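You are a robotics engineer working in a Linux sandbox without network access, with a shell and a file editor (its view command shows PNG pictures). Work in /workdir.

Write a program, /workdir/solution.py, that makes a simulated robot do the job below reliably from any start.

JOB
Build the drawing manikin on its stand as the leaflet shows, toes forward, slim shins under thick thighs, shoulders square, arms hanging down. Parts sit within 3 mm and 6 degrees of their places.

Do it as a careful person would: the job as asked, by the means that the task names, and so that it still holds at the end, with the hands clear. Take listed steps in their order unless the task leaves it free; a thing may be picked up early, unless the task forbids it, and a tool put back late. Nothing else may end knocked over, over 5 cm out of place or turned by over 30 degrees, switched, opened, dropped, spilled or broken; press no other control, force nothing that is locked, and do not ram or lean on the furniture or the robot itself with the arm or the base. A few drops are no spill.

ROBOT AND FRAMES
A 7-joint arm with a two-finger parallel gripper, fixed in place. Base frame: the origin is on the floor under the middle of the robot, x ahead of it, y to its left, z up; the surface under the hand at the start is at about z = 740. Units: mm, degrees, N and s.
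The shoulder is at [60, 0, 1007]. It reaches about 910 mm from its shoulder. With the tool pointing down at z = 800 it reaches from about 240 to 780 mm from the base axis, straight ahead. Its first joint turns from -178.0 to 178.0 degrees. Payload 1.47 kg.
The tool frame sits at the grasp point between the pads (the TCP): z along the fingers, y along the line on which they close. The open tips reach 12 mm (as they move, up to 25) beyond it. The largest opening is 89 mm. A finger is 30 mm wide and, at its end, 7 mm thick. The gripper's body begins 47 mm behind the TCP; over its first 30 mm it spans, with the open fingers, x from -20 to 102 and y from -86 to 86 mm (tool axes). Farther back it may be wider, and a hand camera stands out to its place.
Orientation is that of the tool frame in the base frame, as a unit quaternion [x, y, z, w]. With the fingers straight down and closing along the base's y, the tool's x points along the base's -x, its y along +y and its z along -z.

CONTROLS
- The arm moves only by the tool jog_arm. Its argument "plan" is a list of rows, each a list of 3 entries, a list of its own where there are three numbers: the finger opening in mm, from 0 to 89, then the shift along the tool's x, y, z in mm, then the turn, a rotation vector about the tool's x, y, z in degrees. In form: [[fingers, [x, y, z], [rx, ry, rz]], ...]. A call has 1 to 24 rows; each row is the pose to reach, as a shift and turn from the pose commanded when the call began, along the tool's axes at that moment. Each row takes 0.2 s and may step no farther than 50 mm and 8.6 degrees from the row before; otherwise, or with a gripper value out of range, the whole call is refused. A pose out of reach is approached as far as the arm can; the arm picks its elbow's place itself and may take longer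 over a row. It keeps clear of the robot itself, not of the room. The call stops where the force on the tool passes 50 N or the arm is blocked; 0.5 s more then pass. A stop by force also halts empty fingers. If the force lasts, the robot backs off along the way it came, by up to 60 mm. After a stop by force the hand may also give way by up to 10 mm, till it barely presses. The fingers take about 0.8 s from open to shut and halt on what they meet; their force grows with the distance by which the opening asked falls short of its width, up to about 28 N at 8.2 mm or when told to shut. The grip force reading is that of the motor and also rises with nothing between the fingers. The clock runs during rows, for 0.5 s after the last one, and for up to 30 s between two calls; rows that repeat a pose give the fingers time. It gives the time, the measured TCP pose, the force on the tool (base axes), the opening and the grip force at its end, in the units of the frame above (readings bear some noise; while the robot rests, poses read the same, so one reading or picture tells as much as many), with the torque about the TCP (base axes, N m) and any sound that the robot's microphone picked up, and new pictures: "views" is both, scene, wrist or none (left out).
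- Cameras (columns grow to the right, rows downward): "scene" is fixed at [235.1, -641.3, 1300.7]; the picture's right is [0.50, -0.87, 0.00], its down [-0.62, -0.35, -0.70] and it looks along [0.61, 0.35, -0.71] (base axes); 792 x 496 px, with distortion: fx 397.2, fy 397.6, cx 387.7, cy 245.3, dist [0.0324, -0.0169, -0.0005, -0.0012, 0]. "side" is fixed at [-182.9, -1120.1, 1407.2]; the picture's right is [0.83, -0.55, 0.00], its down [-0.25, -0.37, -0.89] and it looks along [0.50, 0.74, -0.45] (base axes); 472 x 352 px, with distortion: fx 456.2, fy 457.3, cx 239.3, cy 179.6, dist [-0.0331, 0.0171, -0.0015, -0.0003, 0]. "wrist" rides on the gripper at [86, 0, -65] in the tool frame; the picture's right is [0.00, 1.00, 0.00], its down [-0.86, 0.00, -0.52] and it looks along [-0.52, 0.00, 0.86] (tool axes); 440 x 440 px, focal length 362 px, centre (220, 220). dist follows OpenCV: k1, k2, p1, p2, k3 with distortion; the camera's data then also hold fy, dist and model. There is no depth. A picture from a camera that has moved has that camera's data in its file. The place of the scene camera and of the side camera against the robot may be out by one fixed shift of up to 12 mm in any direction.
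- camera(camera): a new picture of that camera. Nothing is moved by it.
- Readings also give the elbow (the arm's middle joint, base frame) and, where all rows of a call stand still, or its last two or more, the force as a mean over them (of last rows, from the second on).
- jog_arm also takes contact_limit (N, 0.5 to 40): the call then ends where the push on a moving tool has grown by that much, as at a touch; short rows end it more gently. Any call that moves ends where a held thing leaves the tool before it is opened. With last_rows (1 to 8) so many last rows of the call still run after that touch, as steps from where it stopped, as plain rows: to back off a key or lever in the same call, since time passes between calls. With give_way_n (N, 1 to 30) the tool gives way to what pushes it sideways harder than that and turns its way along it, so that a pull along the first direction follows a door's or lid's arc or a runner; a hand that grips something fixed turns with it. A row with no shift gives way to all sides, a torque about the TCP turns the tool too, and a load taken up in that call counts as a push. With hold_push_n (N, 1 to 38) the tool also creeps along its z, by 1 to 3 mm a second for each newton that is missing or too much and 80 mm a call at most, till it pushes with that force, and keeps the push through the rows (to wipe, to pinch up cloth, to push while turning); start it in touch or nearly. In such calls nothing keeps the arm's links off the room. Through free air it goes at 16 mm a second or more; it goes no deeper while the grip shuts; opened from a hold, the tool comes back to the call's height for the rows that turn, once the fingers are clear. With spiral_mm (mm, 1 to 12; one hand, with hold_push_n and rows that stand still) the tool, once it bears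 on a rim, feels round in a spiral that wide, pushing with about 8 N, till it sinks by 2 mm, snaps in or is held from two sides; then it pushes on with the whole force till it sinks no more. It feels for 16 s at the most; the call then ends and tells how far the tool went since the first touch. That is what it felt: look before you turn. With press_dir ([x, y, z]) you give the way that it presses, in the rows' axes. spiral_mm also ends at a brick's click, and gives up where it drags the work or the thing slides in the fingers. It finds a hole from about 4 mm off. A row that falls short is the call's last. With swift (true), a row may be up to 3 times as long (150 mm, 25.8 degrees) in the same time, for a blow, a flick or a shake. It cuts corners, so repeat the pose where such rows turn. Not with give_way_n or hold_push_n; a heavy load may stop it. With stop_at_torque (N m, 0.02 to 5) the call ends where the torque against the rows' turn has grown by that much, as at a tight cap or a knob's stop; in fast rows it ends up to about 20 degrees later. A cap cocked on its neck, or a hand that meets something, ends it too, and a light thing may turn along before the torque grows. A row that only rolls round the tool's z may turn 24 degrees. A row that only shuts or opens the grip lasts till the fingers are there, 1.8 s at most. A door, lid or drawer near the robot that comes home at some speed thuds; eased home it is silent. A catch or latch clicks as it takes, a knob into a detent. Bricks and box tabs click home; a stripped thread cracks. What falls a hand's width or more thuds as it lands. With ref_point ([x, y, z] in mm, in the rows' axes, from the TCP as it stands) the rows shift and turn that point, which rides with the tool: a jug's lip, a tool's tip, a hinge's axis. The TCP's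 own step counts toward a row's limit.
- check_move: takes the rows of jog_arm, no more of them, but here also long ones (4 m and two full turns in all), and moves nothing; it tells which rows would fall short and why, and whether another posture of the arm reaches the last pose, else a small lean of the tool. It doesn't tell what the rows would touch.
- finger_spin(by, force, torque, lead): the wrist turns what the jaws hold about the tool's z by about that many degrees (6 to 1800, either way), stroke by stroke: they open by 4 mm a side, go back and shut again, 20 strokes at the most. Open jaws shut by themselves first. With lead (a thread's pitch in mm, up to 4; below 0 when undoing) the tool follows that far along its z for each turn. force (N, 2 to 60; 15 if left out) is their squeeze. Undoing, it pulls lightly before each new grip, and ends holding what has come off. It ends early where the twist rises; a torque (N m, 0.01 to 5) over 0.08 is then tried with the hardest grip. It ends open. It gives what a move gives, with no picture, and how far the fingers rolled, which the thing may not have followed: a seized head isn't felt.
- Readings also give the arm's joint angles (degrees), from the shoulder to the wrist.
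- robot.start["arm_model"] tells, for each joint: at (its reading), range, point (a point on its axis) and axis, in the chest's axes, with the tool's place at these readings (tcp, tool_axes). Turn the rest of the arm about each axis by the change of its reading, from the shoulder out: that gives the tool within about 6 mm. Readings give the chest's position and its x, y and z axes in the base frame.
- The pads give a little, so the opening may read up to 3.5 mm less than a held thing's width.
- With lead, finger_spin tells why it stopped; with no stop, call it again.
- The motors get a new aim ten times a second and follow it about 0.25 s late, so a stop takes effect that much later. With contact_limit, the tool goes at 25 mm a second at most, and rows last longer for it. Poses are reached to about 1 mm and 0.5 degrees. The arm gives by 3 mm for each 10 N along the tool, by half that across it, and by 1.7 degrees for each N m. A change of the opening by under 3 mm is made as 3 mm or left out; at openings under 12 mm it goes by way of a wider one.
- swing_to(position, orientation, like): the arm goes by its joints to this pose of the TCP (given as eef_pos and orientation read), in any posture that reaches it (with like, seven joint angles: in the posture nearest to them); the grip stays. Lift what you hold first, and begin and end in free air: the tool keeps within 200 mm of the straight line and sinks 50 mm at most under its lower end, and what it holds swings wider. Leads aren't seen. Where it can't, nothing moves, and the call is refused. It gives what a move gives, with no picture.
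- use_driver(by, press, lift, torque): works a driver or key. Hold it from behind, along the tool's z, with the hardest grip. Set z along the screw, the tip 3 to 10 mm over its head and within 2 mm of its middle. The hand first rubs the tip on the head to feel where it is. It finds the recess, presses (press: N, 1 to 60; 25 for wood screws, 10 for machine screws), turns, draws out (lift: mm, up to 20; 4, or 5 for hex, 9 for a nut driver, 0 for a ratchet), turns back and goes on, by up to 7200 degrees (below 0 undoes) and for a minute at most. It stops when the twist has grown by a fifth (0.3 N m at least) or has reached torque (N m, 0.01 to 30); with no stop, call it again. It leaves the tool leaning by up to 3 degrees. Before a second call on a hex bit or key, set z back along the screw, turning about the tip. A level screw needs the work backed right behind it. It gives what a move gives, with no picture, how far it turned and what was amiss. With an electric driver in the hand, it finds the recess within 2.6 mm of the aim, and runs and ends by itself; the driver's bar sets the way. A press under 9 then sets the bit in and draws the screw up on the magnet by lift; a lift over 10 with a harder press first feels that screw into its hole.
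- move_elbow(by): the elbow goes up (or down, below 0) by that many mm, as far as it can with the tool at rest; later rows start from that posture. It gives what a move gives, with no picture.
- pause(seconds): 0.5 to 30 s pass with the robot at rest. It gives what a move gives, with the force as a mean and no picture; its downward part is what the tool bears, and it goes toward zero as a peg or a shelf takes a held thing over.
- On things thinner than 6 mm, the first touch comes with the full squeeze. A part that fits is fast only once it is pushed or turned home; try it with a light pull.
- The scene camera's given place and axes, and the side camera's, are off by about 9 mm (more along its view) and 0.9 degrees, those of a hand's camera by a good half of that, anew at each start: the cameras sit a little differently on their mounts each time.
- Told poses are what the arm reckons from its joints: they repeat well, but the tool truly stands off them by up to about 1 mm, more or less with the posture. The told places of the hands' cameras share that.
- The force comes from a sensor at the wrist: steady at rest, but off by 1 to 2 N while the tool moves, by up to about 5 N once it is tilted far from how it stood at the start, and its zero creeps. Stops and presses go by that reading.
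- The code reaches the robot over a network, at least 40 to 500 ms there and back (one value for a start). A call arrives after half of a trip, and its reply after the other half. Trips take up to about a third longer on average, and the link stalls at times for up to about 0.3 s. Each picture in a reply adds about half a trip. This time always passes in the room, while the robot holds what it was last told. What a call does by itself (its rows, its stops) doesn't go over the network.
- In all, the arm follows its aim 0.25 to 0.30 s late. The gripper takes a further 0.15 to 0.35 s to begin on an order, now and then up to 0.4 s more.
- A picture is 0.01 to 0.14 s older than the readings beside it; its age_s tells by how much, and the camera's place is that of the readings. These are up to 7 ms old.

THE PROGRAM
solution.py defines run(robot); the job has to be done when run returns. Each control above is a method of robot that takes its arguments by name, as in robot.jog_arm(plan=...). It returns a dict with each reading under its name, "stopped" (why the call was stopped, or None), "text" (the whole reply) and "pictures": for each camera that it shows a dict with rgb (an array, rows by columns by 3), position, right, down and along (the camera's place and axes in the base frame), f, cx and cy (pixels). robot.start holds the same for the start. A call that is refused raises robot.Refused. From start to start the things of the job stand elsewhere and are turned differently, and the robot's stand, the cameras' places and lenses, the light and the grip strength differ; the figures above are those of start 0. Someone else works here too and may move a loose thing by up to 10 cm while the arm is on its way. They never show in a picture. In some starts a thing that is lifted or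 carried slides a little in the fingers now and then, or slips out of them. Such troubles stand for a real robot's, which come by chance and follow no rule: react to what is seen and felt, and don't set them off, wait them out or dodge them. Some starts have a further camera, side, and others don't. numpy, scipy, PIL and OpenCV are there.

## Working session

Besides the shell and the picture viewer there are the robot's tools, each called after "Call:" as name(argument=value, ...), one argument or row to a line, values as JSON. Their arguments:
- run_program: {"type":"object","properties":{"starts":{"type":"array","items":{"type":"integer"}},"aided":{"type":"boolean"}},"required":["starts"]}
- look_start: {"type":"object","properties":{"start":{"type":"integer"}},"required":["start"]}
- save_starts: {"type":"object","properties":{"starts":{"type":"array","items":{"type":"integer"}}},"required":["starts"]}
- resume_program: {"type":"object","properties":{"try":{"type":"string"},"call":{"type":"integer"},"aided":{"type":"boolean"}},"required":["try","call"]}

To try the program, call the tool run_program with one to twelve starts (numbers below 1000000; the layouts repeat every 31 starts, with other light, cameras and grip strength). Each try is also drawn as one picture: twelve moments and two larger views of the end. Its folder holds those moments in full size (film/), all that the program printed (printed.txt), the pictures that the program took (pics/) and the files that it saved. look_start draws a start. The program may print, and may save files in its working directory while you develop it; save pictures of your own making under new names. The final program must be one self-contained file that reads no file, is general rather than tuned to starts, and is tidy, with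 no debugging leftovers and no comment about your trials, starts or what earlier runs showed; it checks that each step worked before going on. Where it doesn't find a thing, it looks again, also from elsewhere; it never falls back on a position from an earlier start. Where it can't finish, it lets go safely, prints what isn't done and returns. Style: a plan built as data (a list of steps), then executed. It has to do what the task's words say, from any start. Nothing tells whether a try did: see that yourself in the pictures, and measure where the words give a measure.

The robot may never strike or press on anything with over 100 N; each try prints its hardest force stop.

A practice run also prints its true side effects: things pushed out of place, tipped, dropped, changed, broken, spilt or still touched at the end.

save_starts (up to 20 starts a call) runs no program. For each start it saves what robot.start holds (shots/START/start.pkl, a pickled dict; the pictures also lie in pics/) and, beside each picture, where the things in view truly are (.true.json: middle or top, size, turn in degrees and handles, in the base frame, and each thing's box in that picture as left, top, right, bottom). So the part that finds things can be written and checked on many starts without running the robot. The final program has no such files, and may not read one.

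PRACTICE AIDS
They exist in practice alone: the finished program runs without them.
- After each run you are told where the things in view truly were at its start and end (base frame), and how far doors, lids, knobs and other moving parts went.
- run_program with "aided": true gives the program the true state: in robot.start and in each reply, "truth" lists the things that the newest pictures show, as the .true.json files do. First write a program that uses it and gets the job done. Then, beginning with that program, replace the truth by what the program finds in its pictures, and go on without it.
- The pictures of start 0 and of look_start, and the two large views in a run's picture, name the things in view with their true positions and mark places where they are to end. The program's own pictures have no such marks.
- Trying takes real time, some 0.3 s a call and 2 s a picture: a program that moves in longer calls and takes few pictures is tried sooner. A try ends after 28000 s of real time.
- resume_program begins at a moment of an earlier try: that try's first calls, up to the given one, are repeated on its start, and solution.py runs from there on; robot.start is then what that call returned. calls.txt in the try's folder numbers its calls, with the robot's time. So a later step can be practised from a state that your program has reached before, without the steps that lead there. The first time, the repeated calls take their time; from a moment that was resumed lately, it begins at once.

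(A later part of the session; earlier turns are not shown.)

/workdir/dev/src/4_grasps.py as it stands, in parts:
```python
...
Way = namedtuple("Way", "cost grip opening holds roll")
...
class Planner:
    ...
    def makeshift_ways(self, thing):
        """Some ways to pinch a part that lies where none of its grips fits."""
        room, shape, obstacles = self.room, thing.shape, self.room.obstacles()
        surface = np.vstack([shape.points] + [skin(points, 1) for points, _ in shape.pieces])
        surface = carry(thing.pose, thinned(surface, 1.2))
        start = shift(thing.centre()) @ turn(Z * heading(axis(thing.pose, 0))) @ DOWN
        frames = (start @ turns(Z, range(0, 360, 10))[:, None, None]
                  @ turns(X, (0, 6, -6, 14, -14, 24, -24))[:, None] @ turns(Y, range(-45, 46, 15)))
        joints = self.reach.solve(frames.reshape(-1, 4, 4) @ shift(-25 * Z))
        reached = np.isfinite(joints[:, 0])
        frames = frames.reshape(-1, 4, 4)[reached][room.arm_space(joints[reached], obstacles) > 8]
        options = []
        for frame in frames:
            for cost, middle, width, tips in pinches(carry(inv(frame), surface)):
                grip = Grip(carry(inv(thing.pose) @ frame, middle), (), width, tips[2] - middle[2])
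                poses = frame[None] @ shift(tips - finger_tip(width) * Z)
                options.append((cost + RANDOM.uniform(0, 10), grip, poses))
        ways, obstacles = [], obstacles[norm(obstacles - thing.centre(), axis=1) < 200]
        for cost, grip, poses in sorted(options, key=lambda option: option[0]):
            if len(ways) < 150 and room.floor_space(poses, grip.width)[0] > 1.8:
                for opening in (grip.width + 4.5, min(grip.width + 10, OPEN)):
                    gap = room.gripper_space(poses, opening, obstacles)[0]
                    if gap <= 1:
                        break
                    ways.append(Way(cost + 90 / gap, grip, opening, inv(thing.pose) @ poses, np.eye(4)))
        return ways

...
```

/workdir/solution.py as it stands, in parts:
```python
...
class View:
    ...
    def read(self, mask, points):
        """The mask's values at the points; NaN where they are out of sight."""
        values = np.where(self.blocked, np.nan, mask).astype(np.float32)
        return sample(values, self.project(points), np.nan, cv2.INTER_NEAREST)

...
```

```bash
cd /workdir/dev; cat src/5_scout.py
```

```text
# ---------------------------------------------------------------------------- looking

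# Ways to vary a look that the arm can't take: bearing, slant and the factor on the distance.
LOOKS = np.array(sorted(
    product((0, 20, -20, 40, -40, 65, -65, 90, -90, 135, -135, 180),
            (0, -15, 15, -30, 30), (1, 0.85, 1.2, 1.45, 1.8)),
    key=lambda look: abs(look[0]) / 25 + abs(look[1]) / 12 + 6 * abs(np.log(look[2]))))
# Places round the board, in its frame, at which to look for a part that is not on it.
SURROUNDINGS = [(-620, 0), (-400, 260), (-300, -260), (0, -260), (300, -260), (400, 260), (620, 0)]
# The heights of the figure's joints, and how far each may lean forwards or backwards.
JOINTS = (300, 238, 184, 106, 36)
BENDS = (0, 0.6, -0.6, 1.2, -1.2, 1.8, -1.8, 2.4, -2.4, 3, -3)
# Ways in which a part may have slid and pivoted between the fingers.
SLIDES = np.array([(x, 0, z, 0, pivot, 0) for pivot in (0, 9, -9, 20, -20, 35, -35)
                   for x, z in ((0, 0), (6, 0), (-6, 0), (0, 4), (0, -4), (0, 8), (0, -8))])


class Scout:
    """Points the camera and keeps the room's list of things true to what it shows.

    parts holds the mounted parts by the names of their steps; the stand's pose is the
    figure's frame.
    """

    def __init__(self, robot, hand):
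        self.robot, self.hand, self.room = robot, hand, hand.room
        self.eye, self.parts = Eye(hand, robot.start), {}
        self.sweeps, self.calibrated = 0, False

    def snap(self):
        self.hand.rest()
        reply = self.robot.camera(camera="wrist")
        log_view(self, reply)  #D
        return self.eye.view(reply["pictures"]["wrist"])

    def looks(self, point, bearings, distance, slant=31):
        """Views of the point along about these bearings, slanted from the vertical."""
        room, views = self.room, []
        if self.hand.opening < OPEN:
            self.hand.grip(OPEN)
        obstacles = thinned(room.obstacles(), 8)
        for bearing in bearings:
            poses = (shift(point) @ turns(Z, bearing + LOOKS[:, 0] + 90)
                     @ turns(X, 180 - slant - LOOKS[:, 1])
                     @ shifts(Z, -distance * LOOKS[:, 2]) @ inv(self.eye.mount()))
            poses = poses[room.floor_space(poses, self.hand.width) > CLEAR]
            for some in np.split(poses, (12, 60)):
                joints = room.reach.solve(some)
                free = joints[room.space(joints, self.hand.width, obstacles) > 40]
                if len(free):
                    self.hand.travel(free[0])
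                    views.append(self.snap())
                    break
        return views

    def sweep(self, places):
        """Views of these places on and around the board, along it in both directions."""
        board, views = self.room.board, []
        if carry(inv(board), origin(self.hand.pose))[0] > 0:
            places = places[::-1]
        along = heading(axis(board, 0))
        for row, bearing in ((places, along), (places[::-1], along + 180)):
            for u, v in row:
                views += self.looks(carry(board, u * X + v * Y), [bearing], 400)
        return views

    # The figure

    def figure(self):
        return list(self.parts.values())

    def figure_views(self):
        height = max(carry(thing.home, thing.shape.points)[:, 2].max() for thing in self.figure())
        point = self.room.stand.point(Z * height / 2)
        return self.looks(point, heading(point) + np.array([-120, -40, 40, 120]),
                          max(230, 60 + 0.85 * height), 27 + height / 12)

    def fit_figure(self, views, stand_too=False):
        """Fits the mounted parts; if they are not in their places, as those of a bent figure."""
        start, supports = self.room.stand.pose, {}
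        for bend in BENDS:
            supports[bend] = self.fit_bent(views, start, bend, stand_too)
            if all(thing.missed < 20 + thing.support for thing in self.figure()[1:]):
                return
        note("bends", list(supports.values()))  #D
        likeliest = max(BENDS, key=lambda bend: supports[bend] - 15 * abs(bend))
        self.fit_bent(views, start, likeliest, stand_too)

    def fit_bent(self, views, start, bend, stand_too):
        """Fits the figure from a first guess; each part may sit loosely on the one below."""
        things = self.figure()
        for thing in things:
            thing.pose = thing.home
            for height in JOINTS:
                if height < thing.centre()[2]:
                    thing.pose = about(shift(Z * height), turn(X * bend)) @ thing.pose
            thing.pose = start @ thing.pose
        guesses = [Guess(things, start, STANDING)] if stand_too else []
        for number, thing in list(enumerate(things))[1:]:
            if thing.is_arm():
                shoulder = thing.pose @ shift(ARM_PIN * Z)
                guesses.append(Guess([thing], shoulder, (1, 0.3, 0.3, 5, 1.5, 0.1)))
                continue
            guesses.append(Guess([thing], thing.pose, (0.4, 0.4, 0.5, 1.5, 1.5, 4)))
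            if thing.shape is not things[number - 1].shape:
                frame = start @ shift(0, 0, origin(thing.home)[2])
                guesses.append(Guess(things[number:], frame, (0.5, 0.5, 0.2, 0.7, 0.7, 0.7)))
        self.eye.fit(views, guesses, WIDE)
        return sum(thing.support for thing in things[1:])

    def misfit(self, thing):
        """How far, in mm and degrees, a mounted part is from its place."""
        error = inv(self.room.stand.pose @ thing.home) @ thing.pose
        slim = thing.shape.round or thing.is_arm()
        turned = angle(axis(error, 2), Z) if slim else norm(turn_vector(error))
        return norm(carry(error, thing.shape.centre) - thing.shape.centre), turned

    def amiss(self, allowed):
        """The names of the mounted parts that are turned, or off by more than allowed."""
        return [name for name, thing in self.parts.items()
                if np.greater(self.misfit(thing), (allowed, 5.5)).any()]

    def stays(self, thing):
        """Whether the last fit found a mounted part, and near enough to its place to go on."""
        return thing.support > -15 and self.misfit(thing)[0] < 7

    def fit_load(self, view):
        """Fits the part in the fingers, and masks it.

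        If it is not where it was gripped, it is taken to have slid along its length, unless
        another slide fits much better. One view hardly tells how far off the part is, so a
        slide along the camera's slant is not believed readily.
        """
        hand, eye, thing = self.hand, self.eye, self.hand.load.thing
        frame = hand.pose @ shift(0, 0, finger_tip(hand.width) - 8)
        length = np.eye(6)[1 if thing.shape.name == "foot" else 2]

        def support_from(slide, pivot=4, play=5):
            gripped = hand.pose @ hand.gripped
            thing.pose = about(frame, motion(slide)) @ gripped
            eye.fit([view], [Guess([thing], frame, (0.8 if play else 2, 0.5, 0.4, 1, pivot, 2)),
                             Guess([thing], thing.pose, play * length + 0.01)], WIDE, shake=0.01)
            moved = np.abs(origin(about(inv(frame), thing.pose @ inv(gripped))))
            return thing.support - 25 * moved[::2].min() - 0.5 * norm(slide)

        support_from(np.zeros(6), 0.6, 0)
        if norm(thing.centre() - carry(hand.pose @ hand.gripped, thing.shape.centre)) > 1.2:
            support_from(np.zeros(6), 0.6)
            hand.gripped = inv(hand.pose) @ thing.pose
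        if thing.match < 0.8 or thing.marks < -0.1:
            unmoved = thing.support
            if support_from(max(SLIDES, key=support_from)) < unmoved + 10:
                support_from(np.zeros(6), 0.6, 0)
            else:
                hand.gripped = inv(hand.pose) @ thing.pose
                note("slid")  #D
        if thing.is_arm():
            eye.search([view], [thing], thing.pose, turns(Z, np.arange(-45, 46, 1.5)))
            eye.fit([view], [Guess([thing], thing.pose, (0.01,) * 5 + (5,))], FINE, shake=0.01)
        note("load", thing.shape.name, vec(inv(frame) @ thing.pose @ inv(hand.pose @ hand.gripped) @ frame), thing.match, thing.marks, thing.support)  #D
        hand.load = Load(thing, inv(hand.pose) @ thing.pose)
        view.blocked |= grown(view.silhouette(thing), 4)
        return view

    # Taking stock

    def find_board(self):
        """Finds the board roughly in the first pictures, or in more from farther round."""
        cameras = ("scene", "wrist")
        pictures = [self.robot.start["pictures"][name] for name in cameras]
        for degrees in (30, -60, 30):
            board = self.eye.find_board([View(picture) for picture in pictures],
                                        shift(450, 0, TABLE_Z + BOARD_THICKNESS),
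                                        np.array([900, 900]), 10, range(0, 180, 2))
            if board is not None:
                return board
            self.hand.move(turn(Z * degrees) @ self.hand.aim)
            pictures += [self.robot.camera(camera=name)["pictures"][name] for name in cameras]
        raise Trouble("the board is not to be seen")

    def find_stand(self, views):
        """Finds the stand with what it bears; returns closer views of it."""
        room, eye = self.room, self.eye
        if room.stand is None:
            room.stand = self.parts["stand"] = Thing(SHAPES["stand"], room.board)
            room.stand.home = np.eye(4)
        stand, things = room.stand, self.figure()
        room.things = list(things)
        if self.calibrated:
            eye.fit(views, [Guess(things, stand.pose, STANDING)])
        if stand.match < 0.6:
            patches = eye.footprints(views, WALNUT)
            if not patches or len(patches[0]) < 400:
                raise Trouble("the stand is not to be seen")
            moved = shift((patches[0].mean(0) - origin(stand.pose)) * (1, 1, 0))
            for thing in things:
                thing.pose = moved @ thing.pose
        close, first = self.figure_views(), not self.calibrated
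        eye.fit(views + close, [Guess(things, stand.pose, STANDING)], WIDE, calibrate=first)
        period = 180 if len(things) == 1 else 360
        eye.search(close, things, stand.pose, turns(Z, range(0, period, 3)))
        eye.fit(views + close, [Guess(things, stand.pose, STANDING)], FINE, calibrate=first)
        if stand.match < 0.5:
            raise Trouble("the stand is not to be made out")
        return close

    def find_mounted(self, views):
        """Lists as mounted the parts that the views show in their places."""
        self.fit_figure(views, stand_too=True)
        stand, known = self.room.stand, self.parts
        self.parts = {"stand": stand}
        for step in PLAN:
            if step.part and all(name in self.parts for name in step.on):
                thing = known.get(step.name) or Thing(SHAPES[step.part], stand.pose @ placed(step))
                thing.home = placed(step) if thing.home is None else thing.home
                note("filled", step.name, self.eye.filled(views, thing))  #D
                share = self.eye.filled(views, thing)
                if share > 0.9 or step.name in known and not share < 0.6:
                    self.parts[step.name] = thing
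        self.room.things = self.room.loose() + self.figure()
        if list(self.parts) != list(known):
            self.fit_figure(views, stand_too=True)

    def missing(self):
        return (Counter(SHAPES[step.part] for step in PLAN if step.part)
                - Counter(thing.shape for thing in self.room.things))

    def patches(self, views, margin):
        """Where the views show wood that belongs to no known part, nor to the leaflet."""
        room = self.room
        printed = room.leaflet[room.leaflet[:, 2] > TABLE_Z + 25]
        return [patch for patch in self.eye.footprints(views, WOOD, room.things, margin)
                if norm(patch.mean(0)[:2]) < 900
                and cdist(patch[:, :2], printed[:, :2]).min(1).mean() > 10][:16]

    def find_plain(self, views):
        """Adds the loose parts that the views show plainly."""
        eye, shapes = self.eye, list(self.missing())
        found = [eye.identify(views, patch.mean(0), shapes)
                 for patch in self.patches(views, 150) if shapes]
        for thing in sorted(found, key=eye.credit, reverse=True):
            note("plain", thing.shape.name, thing.centre(), thing.up(), eye.credit(thing), thing.match)  #D
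            if eye.credit(thing) > 0.72 and thing.shape in self.missing():
                self.room.things.append(thing)

    def find_closer(self, views, margin):
        """Looks closer at unknown wood, which may be two parts that touch, and adds what it is."""
        eye = self.eye
        for patch in self.patches(views, margin):
            shapes, point = list(self.missing()), patch.mean(0)
            if not shapes:
                break
            views += self.looks(point, heading(point) + np.array([-70, 0, 70]), 240)
            along = (patch - point) @ np.linalg.svd(patch - point, full_matrices=False)[2][0]
            points = point, patch[along > 0].mean(0), patch[along <= 0].mean(0)
            thing = max((eye.identify(views, near, shapes) for near in points), key=eye.credit)
            note("patch", len(patch), thing.shape.name, thing.centre(), thing.up(), eye.credit(thing), thing.match)  #D
            if eye.credit(thing) < 0.72 and self.find_askew(views, point):
                continue
            if eye.credit(thing) > 0.55:
                self.room.things.append(thing)

    def find_askew(self, views, point):
        """Adds a part near the point that leans on something or hangs on a pin, if there is one."""
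        thing = self.eye.identify_askew(views, point, list(self.missing()))
        note("askew", thing and (thing.shape.name, thing.centre(), thing.up(), thing.match, thing.support))  #D
        found = thing is not None and thing.match > 0.8
        if found:
            self.room.things.append(thing)
        return found

    def find_leaflet(self, views):
        """Measures the leaflet, so that the hand may go near it, and looks along its foot."""
        board, close = self.room.board, []
        for along, bearing in ((-110, 25), (0, -35), (0, 35), (110, -25)):
            close += self.looks(carry(board, np.array([along, 225, 50])),
                                [heading(axis(board, 1)) + bearing], 380, 50)
        points = self.eye.find_leaflet(close) if len(close) > 1 else None
        if points is not None:
            self.room.set_leaflet(points)
        views += close
        self.find_closer(views, 150)

    def take_stock(self):
        """Finds the board, the figure as far as it stands, and the loose parts."""
        room, eye = self.room, self.eye
        if room.board is None:
            room.set_board(self.find_board())
        self.sweeps += 1
        views = self.sweep([(u + 40 * ((self.sweeps - 1) % 3), 0) for u in range(-400, 321, 180)])
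        eye.learn_colours(views)
        close = self.find_stand(views)
        views += close
        for view in views:
            eye.adjust(view)
        if not self.calibrated:
            yaws = np.arange(-5, 5.1, 0.5)
            board = eye.find_board(views, room.board, np.array([600, 300]), 2.5, yaws)
            room.set_board(room.board if board is None else board)
            eye.learn_colours(views)
        self.find_mounted(close)
        self.find_plain(views)
        if self.missing():
            self.find_closer(views, 150)
        unmounted = [step for step in PLAN if step.part and step.name not in self.parts]
        if self.missing() and unmounted[0].action == "stack":
            self.find_askew(close, room.stand.point(unmounted[0].place[:3] + 40 * Z))
        if self.missing() or any(cdist([thing.centre()], room.leaflet).min() < 45
                                 for thing in room.loose()):
            self.find_leaflet(views)
        if self.missing():
            views += self.sweep(SURROUNDINGS)
            self.find_closer(views, 330)
        if not self.calibrated:
            guesses = [Guess(self.figure(), room.stand.pose, STANDING)]
            guesses += [eye.freedom(thing, len(views)) for thing in room.loose()]
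            eye.fit(views, guesses, calibrate=True)
        for thing in room.loose():
            if thing.shape.round and thing.up()[2] < 0.995:
                thing.pose = thing.pose @ turn(Z * (heading(thing.up()) + 90))
        room.studs = eye.find_studs(views)
        self.calibrated = True
        note("stock", vec(eye.error), origin(room.board), vec(room.stand.pose), [s.name for s in self.missing()], list(self.parts))  #D
```

```bash
cd /workdir/dev; cat src/2_motion.py
```

```text
# ----------------------------------------------------------------------------- motion

DOWN = turn(180 * Y)    # the fingers straight down
OPEN = 88.0

# The part in the fingers, with its pose in the tool's frame.
Load = namedtuple("Load", "thing pose")


def finger_tip(opening):
    """How far the finger tips reach beyond the TCP."""
    return np.sqrt(55 ** 2 - (opening / 2 - 9) ** 2) - 30


def gripper_boxes(opening):
    """Low and high corners of the gripper's parts on the tool's +y side, fingers first."""
    half, tip = opening / 2, finger_tip(opening)
    return np.array([
        [(-15, half, tip - 42), (15, half + 7, tip)],
        [(-9, half + 7, tip - 45), (9, half + 13, tip - 9)],
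        [(-10, half + 2, tip - 60), (10, half + 27, tip - 35)],
        [(-12, half / 2 + 8, -95), (12, 54 + 0.77 * half, tip - 49)],
        [(-22, 0, -75), (22, 47, -45)],
        [(-58, 0, -128), (-30, 25, -72)],
        [(35, 0, -133), (93, 11, -72)],
        [(65, 0, -98), (107, 19, -49)],
        [(-42, 0, -160), (42, 56, -72)]])


def corners(boxes):
    return np.vstack([list(product(*box.T)) for box in boxes])


def folded(points):
    """Points in the tool's frame, mirrored to its +y side."""
    return np.where([0, 1, 0], np.abs(points), points)


def box_distance(points, boxes):
    """The least distance between any of the points and any of the boxes."""
    points, (low, high) = points.T.copy()[:, None], boxes.transpose(1, 2, 0)[..., None]
    beyond = np.maximum(low - points, points - high)
    return (norm(np.maximum(beyond, 0), axis=0) + np.minimum(beyond.max(0), 0)).min(initial=99)


class Reach:
    """The arm's kinematics. Its postures keep the elbow upright, the third joint at 0."""

    FREE = [0, 1, 3, 4, 5]
    WRISTS = [(0, 70), (80, 80), (-80, 80), (0, -50)]

    def __init__(self, start):
        model = start["arm_model"]
        chest, tool = shift(start["chest position"]), shift(model["tcp"])
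        chest[:3, :3] = np.transpose(start["chest axes"])
        tool[:3, :3] = Rotation.from_matrix(np.transpose(model["tool_axes"])).as_matrix()
        self.at, self.limits = np.array(model["at"]), np.array(model["range"]) + (7, -7)
        self.points = carry(chest, np.array(model["point"]))
        self.axes = unit(np.array(model["axis"])) @ chest[:3, :3].T
        self.tool, self.shoulder = chest @ tool, self.points[0]

    def forward(self, joints):
        """The tool's poses, and the joints' points and axes, for rows of joint angles."""
        link, points, axes = np.eye(4), [], []
        for point, direction, change in zip(self.points, self.axes, (joints - self.at).T):
            link = link @ shift(point) @ turns(direction, change) @ shift(-point)
            points.append(carry(link, point))
            axes.append(link[:, :3, :3] @ direction)
        return link @ self.tool, np.stack(points, 1), np.stack(axes, 1)

    def near(self, poses, seeds):
        """The joint angles for the poses nearest to the seeds; NaN where there are none."""
        joints = np.nan_to_num(np.broadcast_to(seeds, (len(poses), 7)), nan=30.0)
        for _ in range(25):
            tool, points, axes = self.forward(joints)
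            tcp, along = origin(tool), axis(tool, 2)
            miss = np.hstack([(origin(poses) - tcp) / 300, axis(poses, 2) - along])
            if np.abs(miss).max(initial=0) < 1e-4:
                break
            rates = np.concatenate([np.cross(axes, tcp[:, None] - points) / 300,
                                    np.cross(axes, along[:, None])], 2)[:, self.FREE]
            square = rates @ rates.transpose(0, 2, 1) + 1e-4 * np.eye(5)
            step = np.linalg.solve(square, rates @ miss[..., None])[..., 0]
            step /= np.maximum(1, np.abs(step).max(1, keepdims=True) / 0.4)
            joints[:, self.FREE] += np.degrees(step)
            joints = np.clip(joints, *self.limits.T)
        joints[:, 6] = wrap(joints[:, 6] + turn_vector(inv(tool) @ poses)[:, 2])
        good = ((np.abs(miss).max(1) < 1e-3) & (np.abs(joints[:, 6]) < self.limits[6, 1])
                & (norm(points[:, 5] - self.shoulder, axis=1) < 635))
        return np.where(good[:, None] & np.isfinite(seeds), joints, np.nan)

    def solve(self, poses):
        joints = np.full((len(poses), 7), np.nan)
        wrists = origin(poses) - 200 * axis(poses, 2) - self.shoulder
        for roll, pitch in self.WRISTS:
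            left = np.isnan(joints[:, 0]) & (norm(wrists, axis=1) < 750)
            if left.any():
                seeds = np.tile([0.0, 0, 0, 120, roll, pitch, 0], (left.sum(), 1))
                seeds[:, 0] = heading(wrists[left])
                joints[left] = self.near(poses[left], seeds)
        return joints

    def follow(self, poses, joints):
        """Like near, for a short straight move: no joint may have to jump."""
        result = self.near(poses, joints)
        return np.where((np.abs(result - joints).max(1) < 45)[:, None], result, np.nan)

    def strain(self, joints):
        """A cost for a joint near its limit, a straight elbow, a straight or flipped wrist."""
        margins = np.hstack([joints - self.limits[:, 0], self.limits[:, 1] - joints,
                             np.abs(joints[:, 3:4]) - 25, np.abs(joints[:, 5:6]) - 5])
        return np.maximum(15 - margins, 0).sum(1) + 20 * (joints[:, 5] < 0)


class Room:
    """What is known of the surroundings, and how much space a pose leaves."""

    def __init__(self, reach):
        self.reach, self.things, self.studs = reach, [], np.empty((0, 3))
        self.board = self.leaflet = self.fixed = self.stand = None
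        self.robot = np.vstack([CIRCLE * 75 + reach.shoulder + z * Z for z in range(-270, 80, 20)]
                               + [CIRCLE[::2] * 35 + MAST + z * Z for z in range(0, 800, 25)])

    def set_board(self, board):
        """The board's y points away from the robot.

        The leaflet leans behind it; until it is measured, all the room it may take is kept free.
        """
        along, up = np.mgrid[-270:271:15, 0:271:15].reshape(2, -1)
        behind = np.maximum(208 - 0.17 * np.abs(along), 180) + 0.36 * up
        self.board = board
        self.set_leaflet(carry(board, np.column_stack([along, behind, up - BOARD_THICKNESS])))

    def set_leaflet(self, points):
        wall = plane(self.board @ shift(-WALL, -100, 350) @ turn(90 * Y), (350, 450), 25)
        self.leaflet, self.fixed = points, np.vstack([points, wall.reshape(-1, 3), self.robot])

    def beyond_board(self, points):
        return (np.abs(carry(inv(self.board), points)[..., :2]) - BOARD_SIZE / 2).max(-1)

    def floor(self, points):
        """The height of the table, the board or the stand under the points."""
        height = origin(self.board)[2] - BOARD_THICKNESS * (self.beyond_board(points) > 2)
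        if self.stand is None:
            return height
        on_stand = norm((points - origin(self.stand.pose))[..., :2], axis=-1) < 53
        return height + STAND_TOP * on_stand

    def settle(self, thing):
        """Gives a part that was let go the pose in which it comes to rest."""
        lowest = min(carry(thing.pose, thing.shape.points), key=lambda point: point[2])
        righting = turn_between(axis(thing.pose, 2), Z) if thing.up()[2] > 0.5 else np.eye(4)
        landing = shift(*lowest[:2], self.floor(thing.centre()))
        thing.pose = landing @ righting @ shift(-lowest) @ thing.pose

    def loose(self):
        return [thing for thing in self.things if thing.home is None]

    def obstacles(self, but=()):
        clouds = [carry(thing.pose, thing.shape.cloud) for thing in self.things if thing not in but]
        return np.vstack([self.fixed, self.studs] + clouds)

    def gripper_space(self, poses, opening, obstacles, load=None):
        """The gap between the obstacles and the gripper with its load."""
        boxes, space = gripper_boxes(opening), np.empty(len(poses))
        for i, distances in enumerate(cdist(carry(poses, -60 * Z), obstacles)):
            local = carry(inv(poses[i]), obstacles[distances < (210 if load else 160)])
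            space[i] = box_distance(folded(local), boxes)
            if load:
                local = carry(inv(load.pose), local)
                space[i] = min(space[i], box_distance(local, load.thing.shape.box))
        return space

    def floor_space(self, poses, opening, load=None):
        points = corners(gripper_boxes(opening))
        points = [points, points * (1, -1, 1)]
        if load:
            points.append(carry(load.pose, load.thing.shape.cloud[::4]))
        points = carry(poses, np.vstack(points))
        return (points[..., 2] - self.floor(points)).min(1)

    def arm_space(self, joints, obstacles):
        """The gap around the wrist and the forearm, taken as a chain of balls.

        The upper arm and the elbow's bulge come near nothing but the mast.
        """
        tool, points, axes = self.reach.forward(joints)
        elbow, wrist, flange = points[:, 3], points[:, 5], origin(tool) - 175 * axis(tool, 2)
        hub = flange - 75 * axis(tool, 2)
        balls = [(flange, 48), ((flange + hub) / 2, 52), (hub, 58), (wrist, 65)]
        balls += [(wrist + (elbow - wrist) * t, 65) for t in (0.2, 0.4, 0.6, 0.8, 1)]
        centres, radii = np.stack([c for c, _ in balls], 1), np.array([r for _, r in balls])
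        gaps = KDTree(obstacles).query(centres)[0]
        gaps = (np.minimum(gaps, centres[..., 2] - origin(self.board)[2]) - radii).min(1)
        upper = [*np.linspace(points[:, 1], elbow, 7), elbow - 40 * axes[:, 3]]
        return np.minimum(gaps, norm((upper - MAST)[..., :2], axis=2).min(0) - 100)

    def space(self, joints, opening, obstacles, load=None):
        """The least gap in each posture; far below zero where there is no posture."""
        space, known = np.full(len(joints), -99.0), np.isfinite(joints[:, 0])
        if known.any():
            poses = self.reach.forward(joints[known])[0]
            space[known] = np.min([self.gripper_space(poses, opening, obstacles, load),
                                   self.floor_space(poses, opening, load),
                                   self.arm_space(joints[known], obstacles)], axis=0)
        return space

    def route(self, start, goal, opening, load=None):
        """Postures from start to goal that free straight moves of the joints connect."""
        obstacles = thinned(self.obstacles(but=[load.thing] if load else ()), 8)
        ends = np.array([start, goal])
        end_poses = self.reach.forward(ends)[0]
        end_space = self.space(ends, opening, obstacles, load)
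        lowest = min(CLEAR, *self.floor_space(end_poses, opening, load)) - 15

        def free(joints):
            poses = self.reach.forward(joints)[0]
            away = norm(origin(poses)[:, None] - origin(end_poses), axis=2)
            needed = np.minimum(25, (end_space - 2 + 0.15 * away).min(1))
            return ((self.space(joints, opening, obstacles, load) > needed)
                    & (self.floor_space(poses, opening, load) > lowest))

        def clear(a, b):
            return free(np.linspace(a, b, 3 + int(np.abs(b - a) @ (.7, .7, .5, .6, .3, .4, .15))))

        if clear(start, goal).all():
            return [start, goal]
        nodes = [self.reach.near(shift(lift * Z - back * axis(end_poses, 2)) @ end_poses, ends)
                 for lift in (0, 60, 140, 240) for back in (0, 60, 140) if lift or back]
        nodes.append(start + (goal - start) * RANDOM.uniform(0, 1, (160, 1))
                     + RANDOM.normal((0, -15, 0, 0, 0, 0, 0), (20, 20, 0, 25, 10, 25, 0), (160, 7)))
        nodes = np.clip(np.vstack(nodes), *self.reach.limits.T)
        nodes = nodes[np.isfinite(nodes[:, 0])]
        nodes = np.vstack([ends, nodes[free(nodes)]])
        lengths = 15 + norm((nodes[:, None] - nodes) * (1, 1, 1, 1, .5, .7, .2), axis=2)
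        lengths[0, 1], checked = np.inf, set()
        for _ in range(400):
            before, path = dijkstra(lengths, indices=0, return_predecessors=True)[1], [1]
            if before[1] < 0:
                break
            while path[0]:
                path.insert(0, before[path[0]])
            for a, b in zip(path, path[1:]):
                if (a, b) not in checked and not clear(nodes[a], nodes[b]).all():
                    lengths[a, b] = np.inf
                    lengths[[a, b]] += 8
                    break
                checked.add((a, b))
            else:
                return list(nodes[path])
        raise Trouble("there is no free way for the arm")


class Hand:
    """The robot's moves. aim is the pose last commanded, pose the one measured.

    gripped is the load's pose as it was when the fingers closed, or when the part was
    last seen to have slid.
    """

    def __init__(self, robot, room):
        self.robot, self.room, self.load, self.gripped = robot, room, None, None
        self.aim = self.pose = self.joints = self.width = None
        self._read(robot.start)
        self.opening = min(self.width, OPEN)

    def _read(self, reply):
        """Takes in the readings; tells whether the move fell short of the aim."""
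        before, self.width = self.width, reply["gripper_width"]
        self.joints, self.pose = np.array(reply["joint angles"]), shift(reply["eef_pos"])
        self.pose[:3, :3] = Rotation.from_quat(reply["orientation"]).as_matrix()
        if self.aim is None or reply["stopped"]:
            self.aim = self.pose
        if self.load:
            self.load.thing.pose = self.pose @ self.load.pose
            if self.width < before - 5:
                raise Trouble(f"the {self.load.thing.shape.name} slipped in the fingers")
        return bool(reply.get("stopped") or norm(origin(self.aim - self.pose)) > 4)

    def glide(self, goal, step=30.0, touch=None):
        """Moves straight to the goal; tells whether a touch or a stop ended the move."""
        options = {"contact_limit": touch} if touch else {}
        while True:
            change = inv(self.aim) @ goal
            change = np.concatenate([origin(change), turn_vector(change)])
            count = int(max(norm(change[:3]) / step, norm(change[3:]) / 6)) + 1
            rows = np.outer(np.arange(1, min(count, 24) + 1) / count, change)
            plan = [[float(self.opening), row[:3].tolist(), row[3:].tolist()] for row in rows]
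            reply = self.robot.jog_arm(plan=plan, **options)
            self.aim = self.aim @ motion(rows[-1])
            short = self._read(reply)
            if short or count <= 24:
                return short

    def move(self, goal, step=30.0, touch=None):
        if self.glide(goal, step, touch):
            raise Trouble("the hand was stopped on its way")

    def grip(self, opening):
        self.opening = opening
        self.glide(self.aim)

    def rest(self):
        self._read(self.robot.pause(seconds=0.5))

    def travel(self, joints):
        """Goes through free air to a posture."""
        route = self.room.route(self.joints, joints, self.width, self.load)
        for a, b in zip(route, route[1:]):
            count = int(np.max(np.abs(b - a) / (55, 35, 35, 35, 55, 45, 170))) + 1
            for posture in np.linspace(a, b, count + 1)[1:]:
                self.swing(posture)

    def swing(self, joints, splits=2):
        """Goes straight to a posture; in halves, or at last by rows, if the robot refuses."""
        goal = self.room.reach.forward(joints[None])[0][0]
        orientation = Rotation.from_matrix(goal[:3, :3]).as_quat()
        try:
            reply = self.robot.swing_to(position=origin(goal).tolist(),
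                                        orientation=orientation.tolist(), like=joints.tolist())
        except self.robot.Refused:
            note("refused", self.joints, joints)  #D
            if not splits:
                return self.move(goal)
            self.swing((self.joints + joints) / 2, splits - 1)
            return self.swing(joints, splits - 1)
        self.aim = goal
        if self._read(reply):
            raise Trouble("the arm was stopped on its way")
```

```bash
cd /workdir/dev; cat src/1_shapes.py
```

```text
"""Builds the drawing manikin on its stand.

Every part is found by fitting its outline to pictures of the wrist camera, on the
board and again in the fingers. PLAN lists the leaflet's steps; run() executes them.
Units are mm, degrees and N; a pose is a 4 x 4 matrix.
"""
from collections import Counter, namedtuple
from contextlib import suppress
from functools import cache
from itertools import permutations, product

import cv2
import numpy as np
from numpy.linalg import inv, norm
from scipy.ndimage import gaussian_filter1d
from scipy.sparse.csgraph import dijkstra
from scipy.spatial import ConvexHull, KDTree
from scipy.spatial.distance import cdist
from scipy.spatial.transform import Rotation

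# ------------------------------------------------------------------------------- plan

# A place is x, y, z and a turn in the figure's frame: x along the stand's pins, toes
# towards -y, z up from the board. "on" names the pins' owners, "depth" is the pins' length.
Step = namedtuple("Step", "name action part place on depth", defaults=(None, None, (), 0))

PLAN = [
    Step("free hand", "free_hand"),
    Step("overview", "take_stock"),
    Step("stand", "set_stand"),
    Step("upright", "set_upright"),
    Step("left foot", "stack", "foot", (20, 0, 20, 0), ["stand"], 30),
    Step("right foot", "stack", "foot", (-20, 0, 20, 0), ["stand"], 30),
    Step("left shin", "stack", "shin", (20, 0, 36, 0), ["stand"], 14),
    Step("right shin", "stack", "shin", (-20, 0, 36, 0), ["stand"], 14),
    Step("left thigh", "stack", "thigh", (20, 0, 106, 0), ["left shin"], 14),
    Step("right thigh", "stack", "thigh", (-20, 0, 106, 0), ["right shin"], 14),
    Step("hips", "stack", "hips", (0, 0, 184, 0), ["left thigh", "right thigh"], 14),
    Step("waist ball", "stack", "waist ball", (0, 0, 218, 0), ["hips"], 34),
    Step("chest", "stack", "chest", (0, 0, 238, 0), ["hips"], 14),
    Step("head", "stack", "head", (0, 0, 300, 0), ["chest"], 14),
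    Step("left arm", "hang", "arm", (40.7, 0, 158.3, 0), ["chest"], 17),
    Step("right arm", "hang", "arm", (-40.7, 0, 158.3, 180), ["chest"], 17),
    Step("last look", "inspect"),
]
TRIES = 8   # how often a step may fail before the job is given up

TABLE_Z = 740.0
BOARD_SIZE = np.array([880.0, 320.0])
BOARD_THICKNESS = 9.0
STAND_TOP = 20.0
LEAFLET_WIDTH, LEAFLET_LENGTH, LEAFLET_SLOPE = 420, 305, 60
WALL = 630.0    # a wall stands at least this far left of the board's middle
MAST = np.array([-105.0, 175.0, TABLE_Z])   # the foot of the post on the robot's pedestal
CLEAR = 100.0   # no loose part is taller; the hand travels above this height


class Trouble(Exception):
    """A step did not work out; it may be tried again."""


# --------------------------------------------------------------------------- geometry

X, Y, Z = np.eye(3)
RANDOM = np.random.default_rng(0)


def unit(v):
    return v / norm(v, axis=-1, keepdims=True)


def shift(*offset):
    offset = np.asarray(offset[0] if len(offset) == 1 else offset, float)
    pose = np.tile(np.eye(4), offset.shape[:-1] + (1, 1))
    pose[..., :3, 3] = offset
    return pose


def turn(vector):
    vector = np.asarray(vector, float)
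    pose = np.tile(np.eye(4), vector.shape[:-1] + (1, 1))
    pose[..., :3, :3] = Rotation.from_rotvec(vector, degrees=True).as_matrix()
    return pose


def motion(change):
    return shift(change[:3]) @ turn(change[3:])


def turn_vector(pose):
    return Rotation.from_matrix(pose[..., :3, :3]).as_rotvec(degrees=True)


def turn_between(a, b):
    """The shortest turn that takes direction a to direction b."""
    axis = np.cross(a, b)
    if norm(axis) < 1e-9:
        return turn(X * (0 if a @ b > 0 else 180))
    return turn(unit(axis) * np.degrees(np.arctan2(norm(axis), a @ b)))


def angle(a, b):
    return np.degrees(np.arccos(np.clip((unit(a) * unit(b)).sum(-1), -1, 1)))


def heading(v):
    return np.degrees(np.arctan2(v[..., 1], v[..., 0]))


def wrap(degrees, period=360):
    return (degrees + period / 2) % period - period / 2


def origin(pose):
    return pose[..., :3, 3]


def axis(pose, index):
    return pose[..., :3, index]


def carry(pose, points):
    if np.ndim(points) == 1:
        return pose[..., :3, :3] @ points + origin(pose)
    return points @ np.swapaxes(pose[..., :3, :3], -1, -2) + pose[..., None, :3, 3]


def about(frame, change):
    """A change given in the axes of a frame, as a change in the base frame."""
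    return frame @ change @ inv(frame)


def level(pose):
    """The pose turned upright about its origin."""
    return about(shift(origin(pose)), turn_between(axis(pose, 2), Z)) @ pose


def placed(step):
    """The pose that the step's part is to have in the figure's frame."""
    return shift(step.place[:3]) @ turn(Z * step.place[3])


def shifts(direction, distances):
    return shift(np.outer(distances, direction))


def turns(direction, degrees):
    return turn(np.outer(degrees, direction))


def plane(frame, half_size, spacing):
    """A grid of points in the frame's x-y plane."""
    x, y = (np.arange(-half, half + 1, spacing) for half in half_size)
    return carry(frame, np.stack(np.meshgrid(x, y, 0, indexing="ij"), -1)[:, :, 0])


def nearest(points, point):
    return points[norm(points - point, axis=1).argmin()]


def thinned(points, spacing):
    return points[np.unique(np.round(points / spacing), axis=0, return_index=True)[1]]


# ------------------------------------------------------------------------------ parts

WOOD, WALNUT, STEEL, HOLE = range(4)
CIRCLE = np.array([(np.cos(a), np.sin(a), 0) for a in np.arange(32) * np.pi / 16])

# A grip: the point to hold, the closing directions (degrees from the part's x), the
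# width there, how far the finger tips should pass the point, a cost, how far the fingers
# may be pitched about their closing line, and how far aside from the point they may be.
Grip = namedtuple("Grip", "point directions width bite cost pitches asides",
                  defaults=(0, range(-105, 106, 15), (0, 9, -9)))
ALL_ROUND = tuple(range(0, 360, 15))


def lathe(profile, depth=1.0, material=WOOD, place=np.eye(4)):
    """Convex slices of a turned body; the profile lists heights and radii."""
    rings = [carry(place, CIRCLE * (r, r * depth, 0) + z * Z) for z, r in profile]
    return [(np.vstack(pair), material) for pair in zip(rings, rings[1:])]


def pin(root, tip, place=np.eye(4)):
    return lathe([(root, 2.95), (tip - 1.8, 2.95), (tip, 1.85)], 1, STEEL, place)


def skin(points, area=12):
    """Points spread over the surface of a convex piece, one to about this area."""
    triangles = points[ConvexHull(points).simplices]
    areas = norm(np.cross(*(triangles[:, 1:] - triangles[:, :1]).transpose(1, 0, 2)), axis=1)
    chosen = RANDOM.choice(triangles, int(areas.sum() / area), p=areas / areas.sum())
    return (chosen * RANDOM.dirichlet((1, 1, 1), len(chosen))[..., None]).sum(1)


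def hole(centre, outward):
    return [(carry(shift(centre) @ turn_between(Z, outward), CIRCLE * 3.05), outward)]


class Shape:
    """A part as convex pieces in its own frame, z up from its foot.

    rests: roughly the directions that can point up while it lies or stands on a flat top.
    symmetry: the turns about its z that leave it the same.
    tipped: more directions that may point up as it is let go, so that it tips into a rest.
    """

    def __init__(self, name, pieces, grips, rests, symmetry=ALL_ROUND, holes=(), tipped=()):
        self.name, self.pieces, self.grips, self.holes = name, pieces, grips, holes
        self.symmetry, self.round, self.tipped = symmetry, symmetry == ALL_ROUND, np.array(tipped)
        self.points = np.vstack([points for points, _ in pieces])
        solids = [points for points, material in pieces if material in (WOOD, WALNUT)]
        volumes = [ConvexHull(points).volume for points in solids]
        self.volume = sum(volumes)
        self.centre = np.average([p.mean(0) for p in solids], axis=0, weights=volumes)
        self.cloud = thinned(np.vstack([self.points] + [skin(points) for points, _ in pieces]), 4)
        self.box = np.array([[self.points.min(0), self.points.max(0)]])
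        spread = RANDOM.uniform(*self.box[0], (1500, 3))
        faces = [ConvexHull(points).equations for points in solids]
        inside = np.any([(spread @ f[:, :3].T + f[:, 3]).max(1) < 0 for f in faces], axis=0)
        self.core = spread[inside][:120]
        steel = [points for points, material in pieces if material == STEEL]
        self.tips = np.array([points[len(CIRCLE):].mean(0) for points in steel[1::2]])
        faces = -ConvexHull(self.points).equations[:, :3]
        self.rests = [faces[np.argmax(faces @ rest)] for rest in rests]

    def resting(self, up, yaw, x, y, floor):
        """The pose in which the part rests with its centre over x, y."""
        pose = turn(Z * yaw) @ turn_between(up, Z)
        centre = pose[:3, :3] @ self.centre
        return shift(x - centre[0], y - centre[1], floor - (self.points @ up).min()) @ pose


FOOT = np.array([(6.5, 11.4, 0), (9.3, 4.7, 0), (10.1, -23.5, 0), (5.4, -35.2, 0),
                 (6.6, 11.9, 11.6), (9.1, 7.2, 13.8), (9.4, -10.2, 12.6), (10.5, -23.7, 8.3),
                 (4.9, -35, 4.2), (6.3, 8.1, 16), (6.8, 5.8, 16), (7.7, -7.5, 16)])
SHOULDER = np.array([31.4, 0, 47.0])    # the hole in the chest
ARM_PIN = np.array([-27.0, 0, 126.55])  # the tip of an arm's pin
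ELBOW = np.array([0, 0, 73.0])          # where the fingers fit between arm and waist

SHAPES = {shape.name: shape for shape in [
    Shape("stand",
          lathe([(0, 52.6), (3.4, 57.7), (12.2, 58.1), (20, 52.2)], material=WALNUT)
          + pin(20, 50, shift(20, 0, 0)) + pin(20, 50, shift(-20, 0, 0)),
          [Grip((0, 0, 38), (0, 180), 46, 13)], [Z], symmetry=(0, 180)),
    Shape("foot", [(np.vstack([FOOT, FOOT * (-1, 1, 1)]), WOOD)],
          [Grip((0, 9, 6), (0, 180), 19.7, 3, pitches=range(-30, 31, 15), asides=[0]),
           Grip((0, 0, 6), (0, 180), 20.4, 3, cost=35, asides=[0]),
           Grip((0, -10, 7), (0, 180), 21, 4, cost=60, pitches=range(-180, 180, 15)),
           Grip((0, -11.5, 3), (90, 270), 47, 4, cost=70)],
          [Z, X, -X, -Y, (0, 0.4, -1)], symmetry=(0,),
          holes=hole((0, 0, 16), Z) + hole((0, 0, 0), -Z),
          tipped=[(0.6, 0, 0.8), (-0.6, 0, 0.8), (0, 0.8, 0.6), (0, -0.6, 0.8)]),
    Shape("shin",
          lathe([(0, 6.85), (3.4, 7.95), (44.6, 10.95), (49.3, 10.45), (57.3, 7.85), (62.8, 9.7),
                 (66.9, 9.1), (70, 6.9)]) + pin(70, 84),
          [Grip((0, 0, 46), ALL_ROUND, 22, 10)], [Z, (1, 0, 0.07)]),
    Shape("thigh",
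          lathe([(0, 8.85), (3.55, 10), (49.9, 14.2), (54.1, 13.65), (61.9, 10.1), (68.7, 12.4),
                 (74.2, 11.6), (78, 8.9)]) + pin(78, 92),
          [Grip((0, 0, 51), ALL_ROUND, 28.5, 10)], [Z, (1, 0, 0.09)]),
    Shape("hips",
          lathe([(0, 30.6), (2.3, 33.8), (4, 35.1), (19.4, 32.7), (34, 23.4)], 0.586) + pin(34, 68),
          [Grip((0, 0, 9), (90, 270), 40, 6), Grip((0, 0, 19), (90, 270), 39, 5, cost=30),
           Grip((0, 0, 8), (0, 180), 69, 5, cost=40)],
          [Z, (0, 1, -0.1)], symmetry=(0, 180)),
    Shape("waist ball", lathe([(0, 10.7), (4.9, 15.35), (14.6, 15.5), (20, 11.2)]),
          [Grip((0, 0, 10), ALL_ROUND, 31, 7)], [Z, X],
          holes=hole((0, 0, 20), Z) + hole((0, 0, 0), -Z)),
    Shape("chest",
          lathe([(0, 19.6), (2.4, 22.5), (10, 25.3), (35.6, 31.6), (40.7, 31.8), (53.7, 31.45),
                 (62, 20.4)], 0.648) + pin(62, 76),
          [Grip((0, 0, 44), (90, 270), 40.5, 16), Grip((0, 0, 44), (0, 180), 63, 12, cost=40)],
          [Z, (0, 1, 0.16)], symmetry=(0, 180),
          holes=hole(SHOULDER, X) + hole(SHOULDER * (-1, 1, 1), -X)),
    Shape("head",
          lathe([(0, 8), (9.8, 7.6), (15.9, 11.9), (31.6, 15.85), (36.7, 15.9), (44.9, 13.85),
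                 (47.6, 12.1), (53, 5.3)]),
          [Grip((0, 0, 34), ALL_ROUND, 32, 10)], [Z, (1, 0, 0.25)]),
    Shape("arm",
          lathe([(0, 2.2), (6, 6.75), (15.4, 7.25), (24, 5.2), (55.1, 8.35), (59.3, 8.15),
                 (67.8, 6.2), (72.9, 7.5), (78.2, 6.6), (107.5, 9.45), (117.8, 7.65),
                 (125.1, 10.2), (128, 10.2), (132.9, 8.65), (136.5, 3.1)])
          + pin(9.5, -ARM_PIN[0], shift(0, 0, ARM_PIN[2]) @ turn(-90 * Y)),
          [Grip(ELBOW, (15, 165), 16.5, 5, 0, range(60, 121, 15), [0]),
           Grip(ELBOW, (0, 180), 16.5, 5, 20, range(60, 121, 15), [0]),
           Grip(ELBOW, [90], 16.5, 6, 50, range(30, 91, 15), [0]),
           Grip(ELBOW, [270], 16.5, 6, 50, range(-90, -29, 15), [0]),
           Grip((0, 0, 12), range(165, 376, 15), 14.3, 5, 70, range(60, 121, 15))]
          + [Grip((0, 0, z), range(150, 391, 15), width, 5, 50, range(45, 136, 15))
             for z, width in ((45, 16.5), (73, 16.5), (100, 18.7))],
          [(0, 1, 0.03), (0, -1, 0.03)], symmetry=(0,),
          tipped=[(-0.5, 0.866, 0.03), (-0.5, -0.866, 0.03), (0, 0.3, -0.954), (0, -0.3, -0.954)]),
]}


class Thing:
    """A part and its pose; home is its pose in the figure's frame once it is mounted."""

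    def __init__(self, shape, pose):
        self.shape, self.pose, self.home = shape, pose, None
        self.match = self.marks = self.support = self.missed = 0

    def point(self, local):
        return carry(self.pose, local)

    def centre(self):
        return self.point(self.shape.centre)

    def is_arm(self):
        return self.shape.name == "arm"

    def up(self):
        """The direction in the part's own frame that points up."""
        return self.pose[2, :3]
```

```bash
cd /workdir/dev; python - <<'E'
import re
p='src/4_grasps.py'; s=open(p).read()
old='''                    ways.append(Way(cost + 90 / gap, grip, opening, inv(thing.pose) @ poses, np.eye(4)))
'''
new='''                    holds = inv(thing.pose) @ poses
                    ways.append(Way(cost + 90 / gap, grip, opening, holds, np.eye(4)))
'''
assert old in s; open(p,'w').write(s.replace(old,new))
E
python tmp/mid.py 163 "0 0 0" 0 "left shin"; tail -30 /workdir/solution.py | head -5; ls /workdir/runs | tail -5
```

```text
2276 lines
    if "sound" in reply.get("text", "").lower() or "thud" in reply.get("text", ""):
        with open("stops.txt", "a") as f: print("%4d %3d" % (time.time() - T0, NV[0]), "SOUND", [l for l in reply["text"].splitlines() if "thud" in l or "sound" in l.lower()], file=f)
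    return _read0(self, reply)
Hand._read = _read1

052_start163
052_start29
052_start5014
053_start153
054_start163
```

Call:
resume_program(
  try="050_start163",
  call=116,
  aided=true,
)

```text
start 163: the program ran to its end; ended at 782 s after 332 calls; force stops 0; side effects: none; picture: runs/055_start163/film.png
truly, at the start (base frame, mm): manikin stand middle [349.0, 384.0, 774.0], turned -168.0 degrees; manikin foot middle [147.0, 452.0, 757.0], turned 176.0 degrees; manikin shin middle [76.0, 432.0, 791.0], turned 15.0 degrees; manikin thigh middle [342.0, 563.0, 795.0], turned -2.0 degrees; manikin foot middle [730.0, 137.0, 757.0], turned 130.0 degrees; manikin shin middle [390.0, 59.0, 782.0], turned -141.0 degrees; manikin thigh middle [516.0, 303.0, 795.0], turned 128.0 degrees; manikin hips middle [226.0, 246.0, 783.0], turned 64.0 degrees; manikin waist ball middle [147.0, 539.0, 759.0], turned 135.0 degrees; manikin chest middle [375.0, 221.0, 787.0], turned 9.0 degrees; manikin head middle [452.0, 179.0, 775.0], turned 54.0 degrees; manikin arm middle [117.0, 579.0, 757.0], turned 135.0 degrees; manikin arm middle [663.0, 32.0, 757.0], turned -45.0 degrees; manikin work board middle [389.0, 304.0, 750.0], turned -45.0 degrees; manikin leaflet middle [654.0, 444.0, 873.0], turned -46.0 degrees
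truly, at the end (base frame, mm): manikin stand middle [348.0, 383.0, 774.0], turned -148.0 degrees; manikin foot middle [372.0, 384.0, 777.0], turned 34.0 degrees; manikin shin middle [76.0, 432.0, 791.0], turned 15.0 degrees; manikin thigh middle [342.0, 564.0, 795.0], turned -2.0 degrees; manikin foot middle [338.0, 362.0, 777.0], turned 31.0 degrees; manikin shin middle [390.0, 59.0, 782.0], turned -141.0 degrees; manikin thigh middle [516.0, 303.0, 795.0], turned 128.0 degrees; manikin hips middle [226.0, 246.0, 783.0], turned 64.0 degrees; manikin waist ball middle [147.0, 539.0, 759.0], turned 135.0 degrees; manikin chest middle [375.0, 221.0, 787.0], turned 9.0 degrees; manikin head middle [452.0, 179.0, 775.0], turned 54.0 degrees; manikin arm middle [119.0, 577.0, 755.0], turned 135.0 degrees; manikin arm middle [662.0, 33.0, 755.0], turned -45.0 degrees; manikin work board middle [389.0, 304.0, 750.0], turned -45.0 degrees; manikin leaflet middle [654.0, 444.0, 873.0], turned -46.0 degrees
right foot: the foot sits badly in the fingers
```

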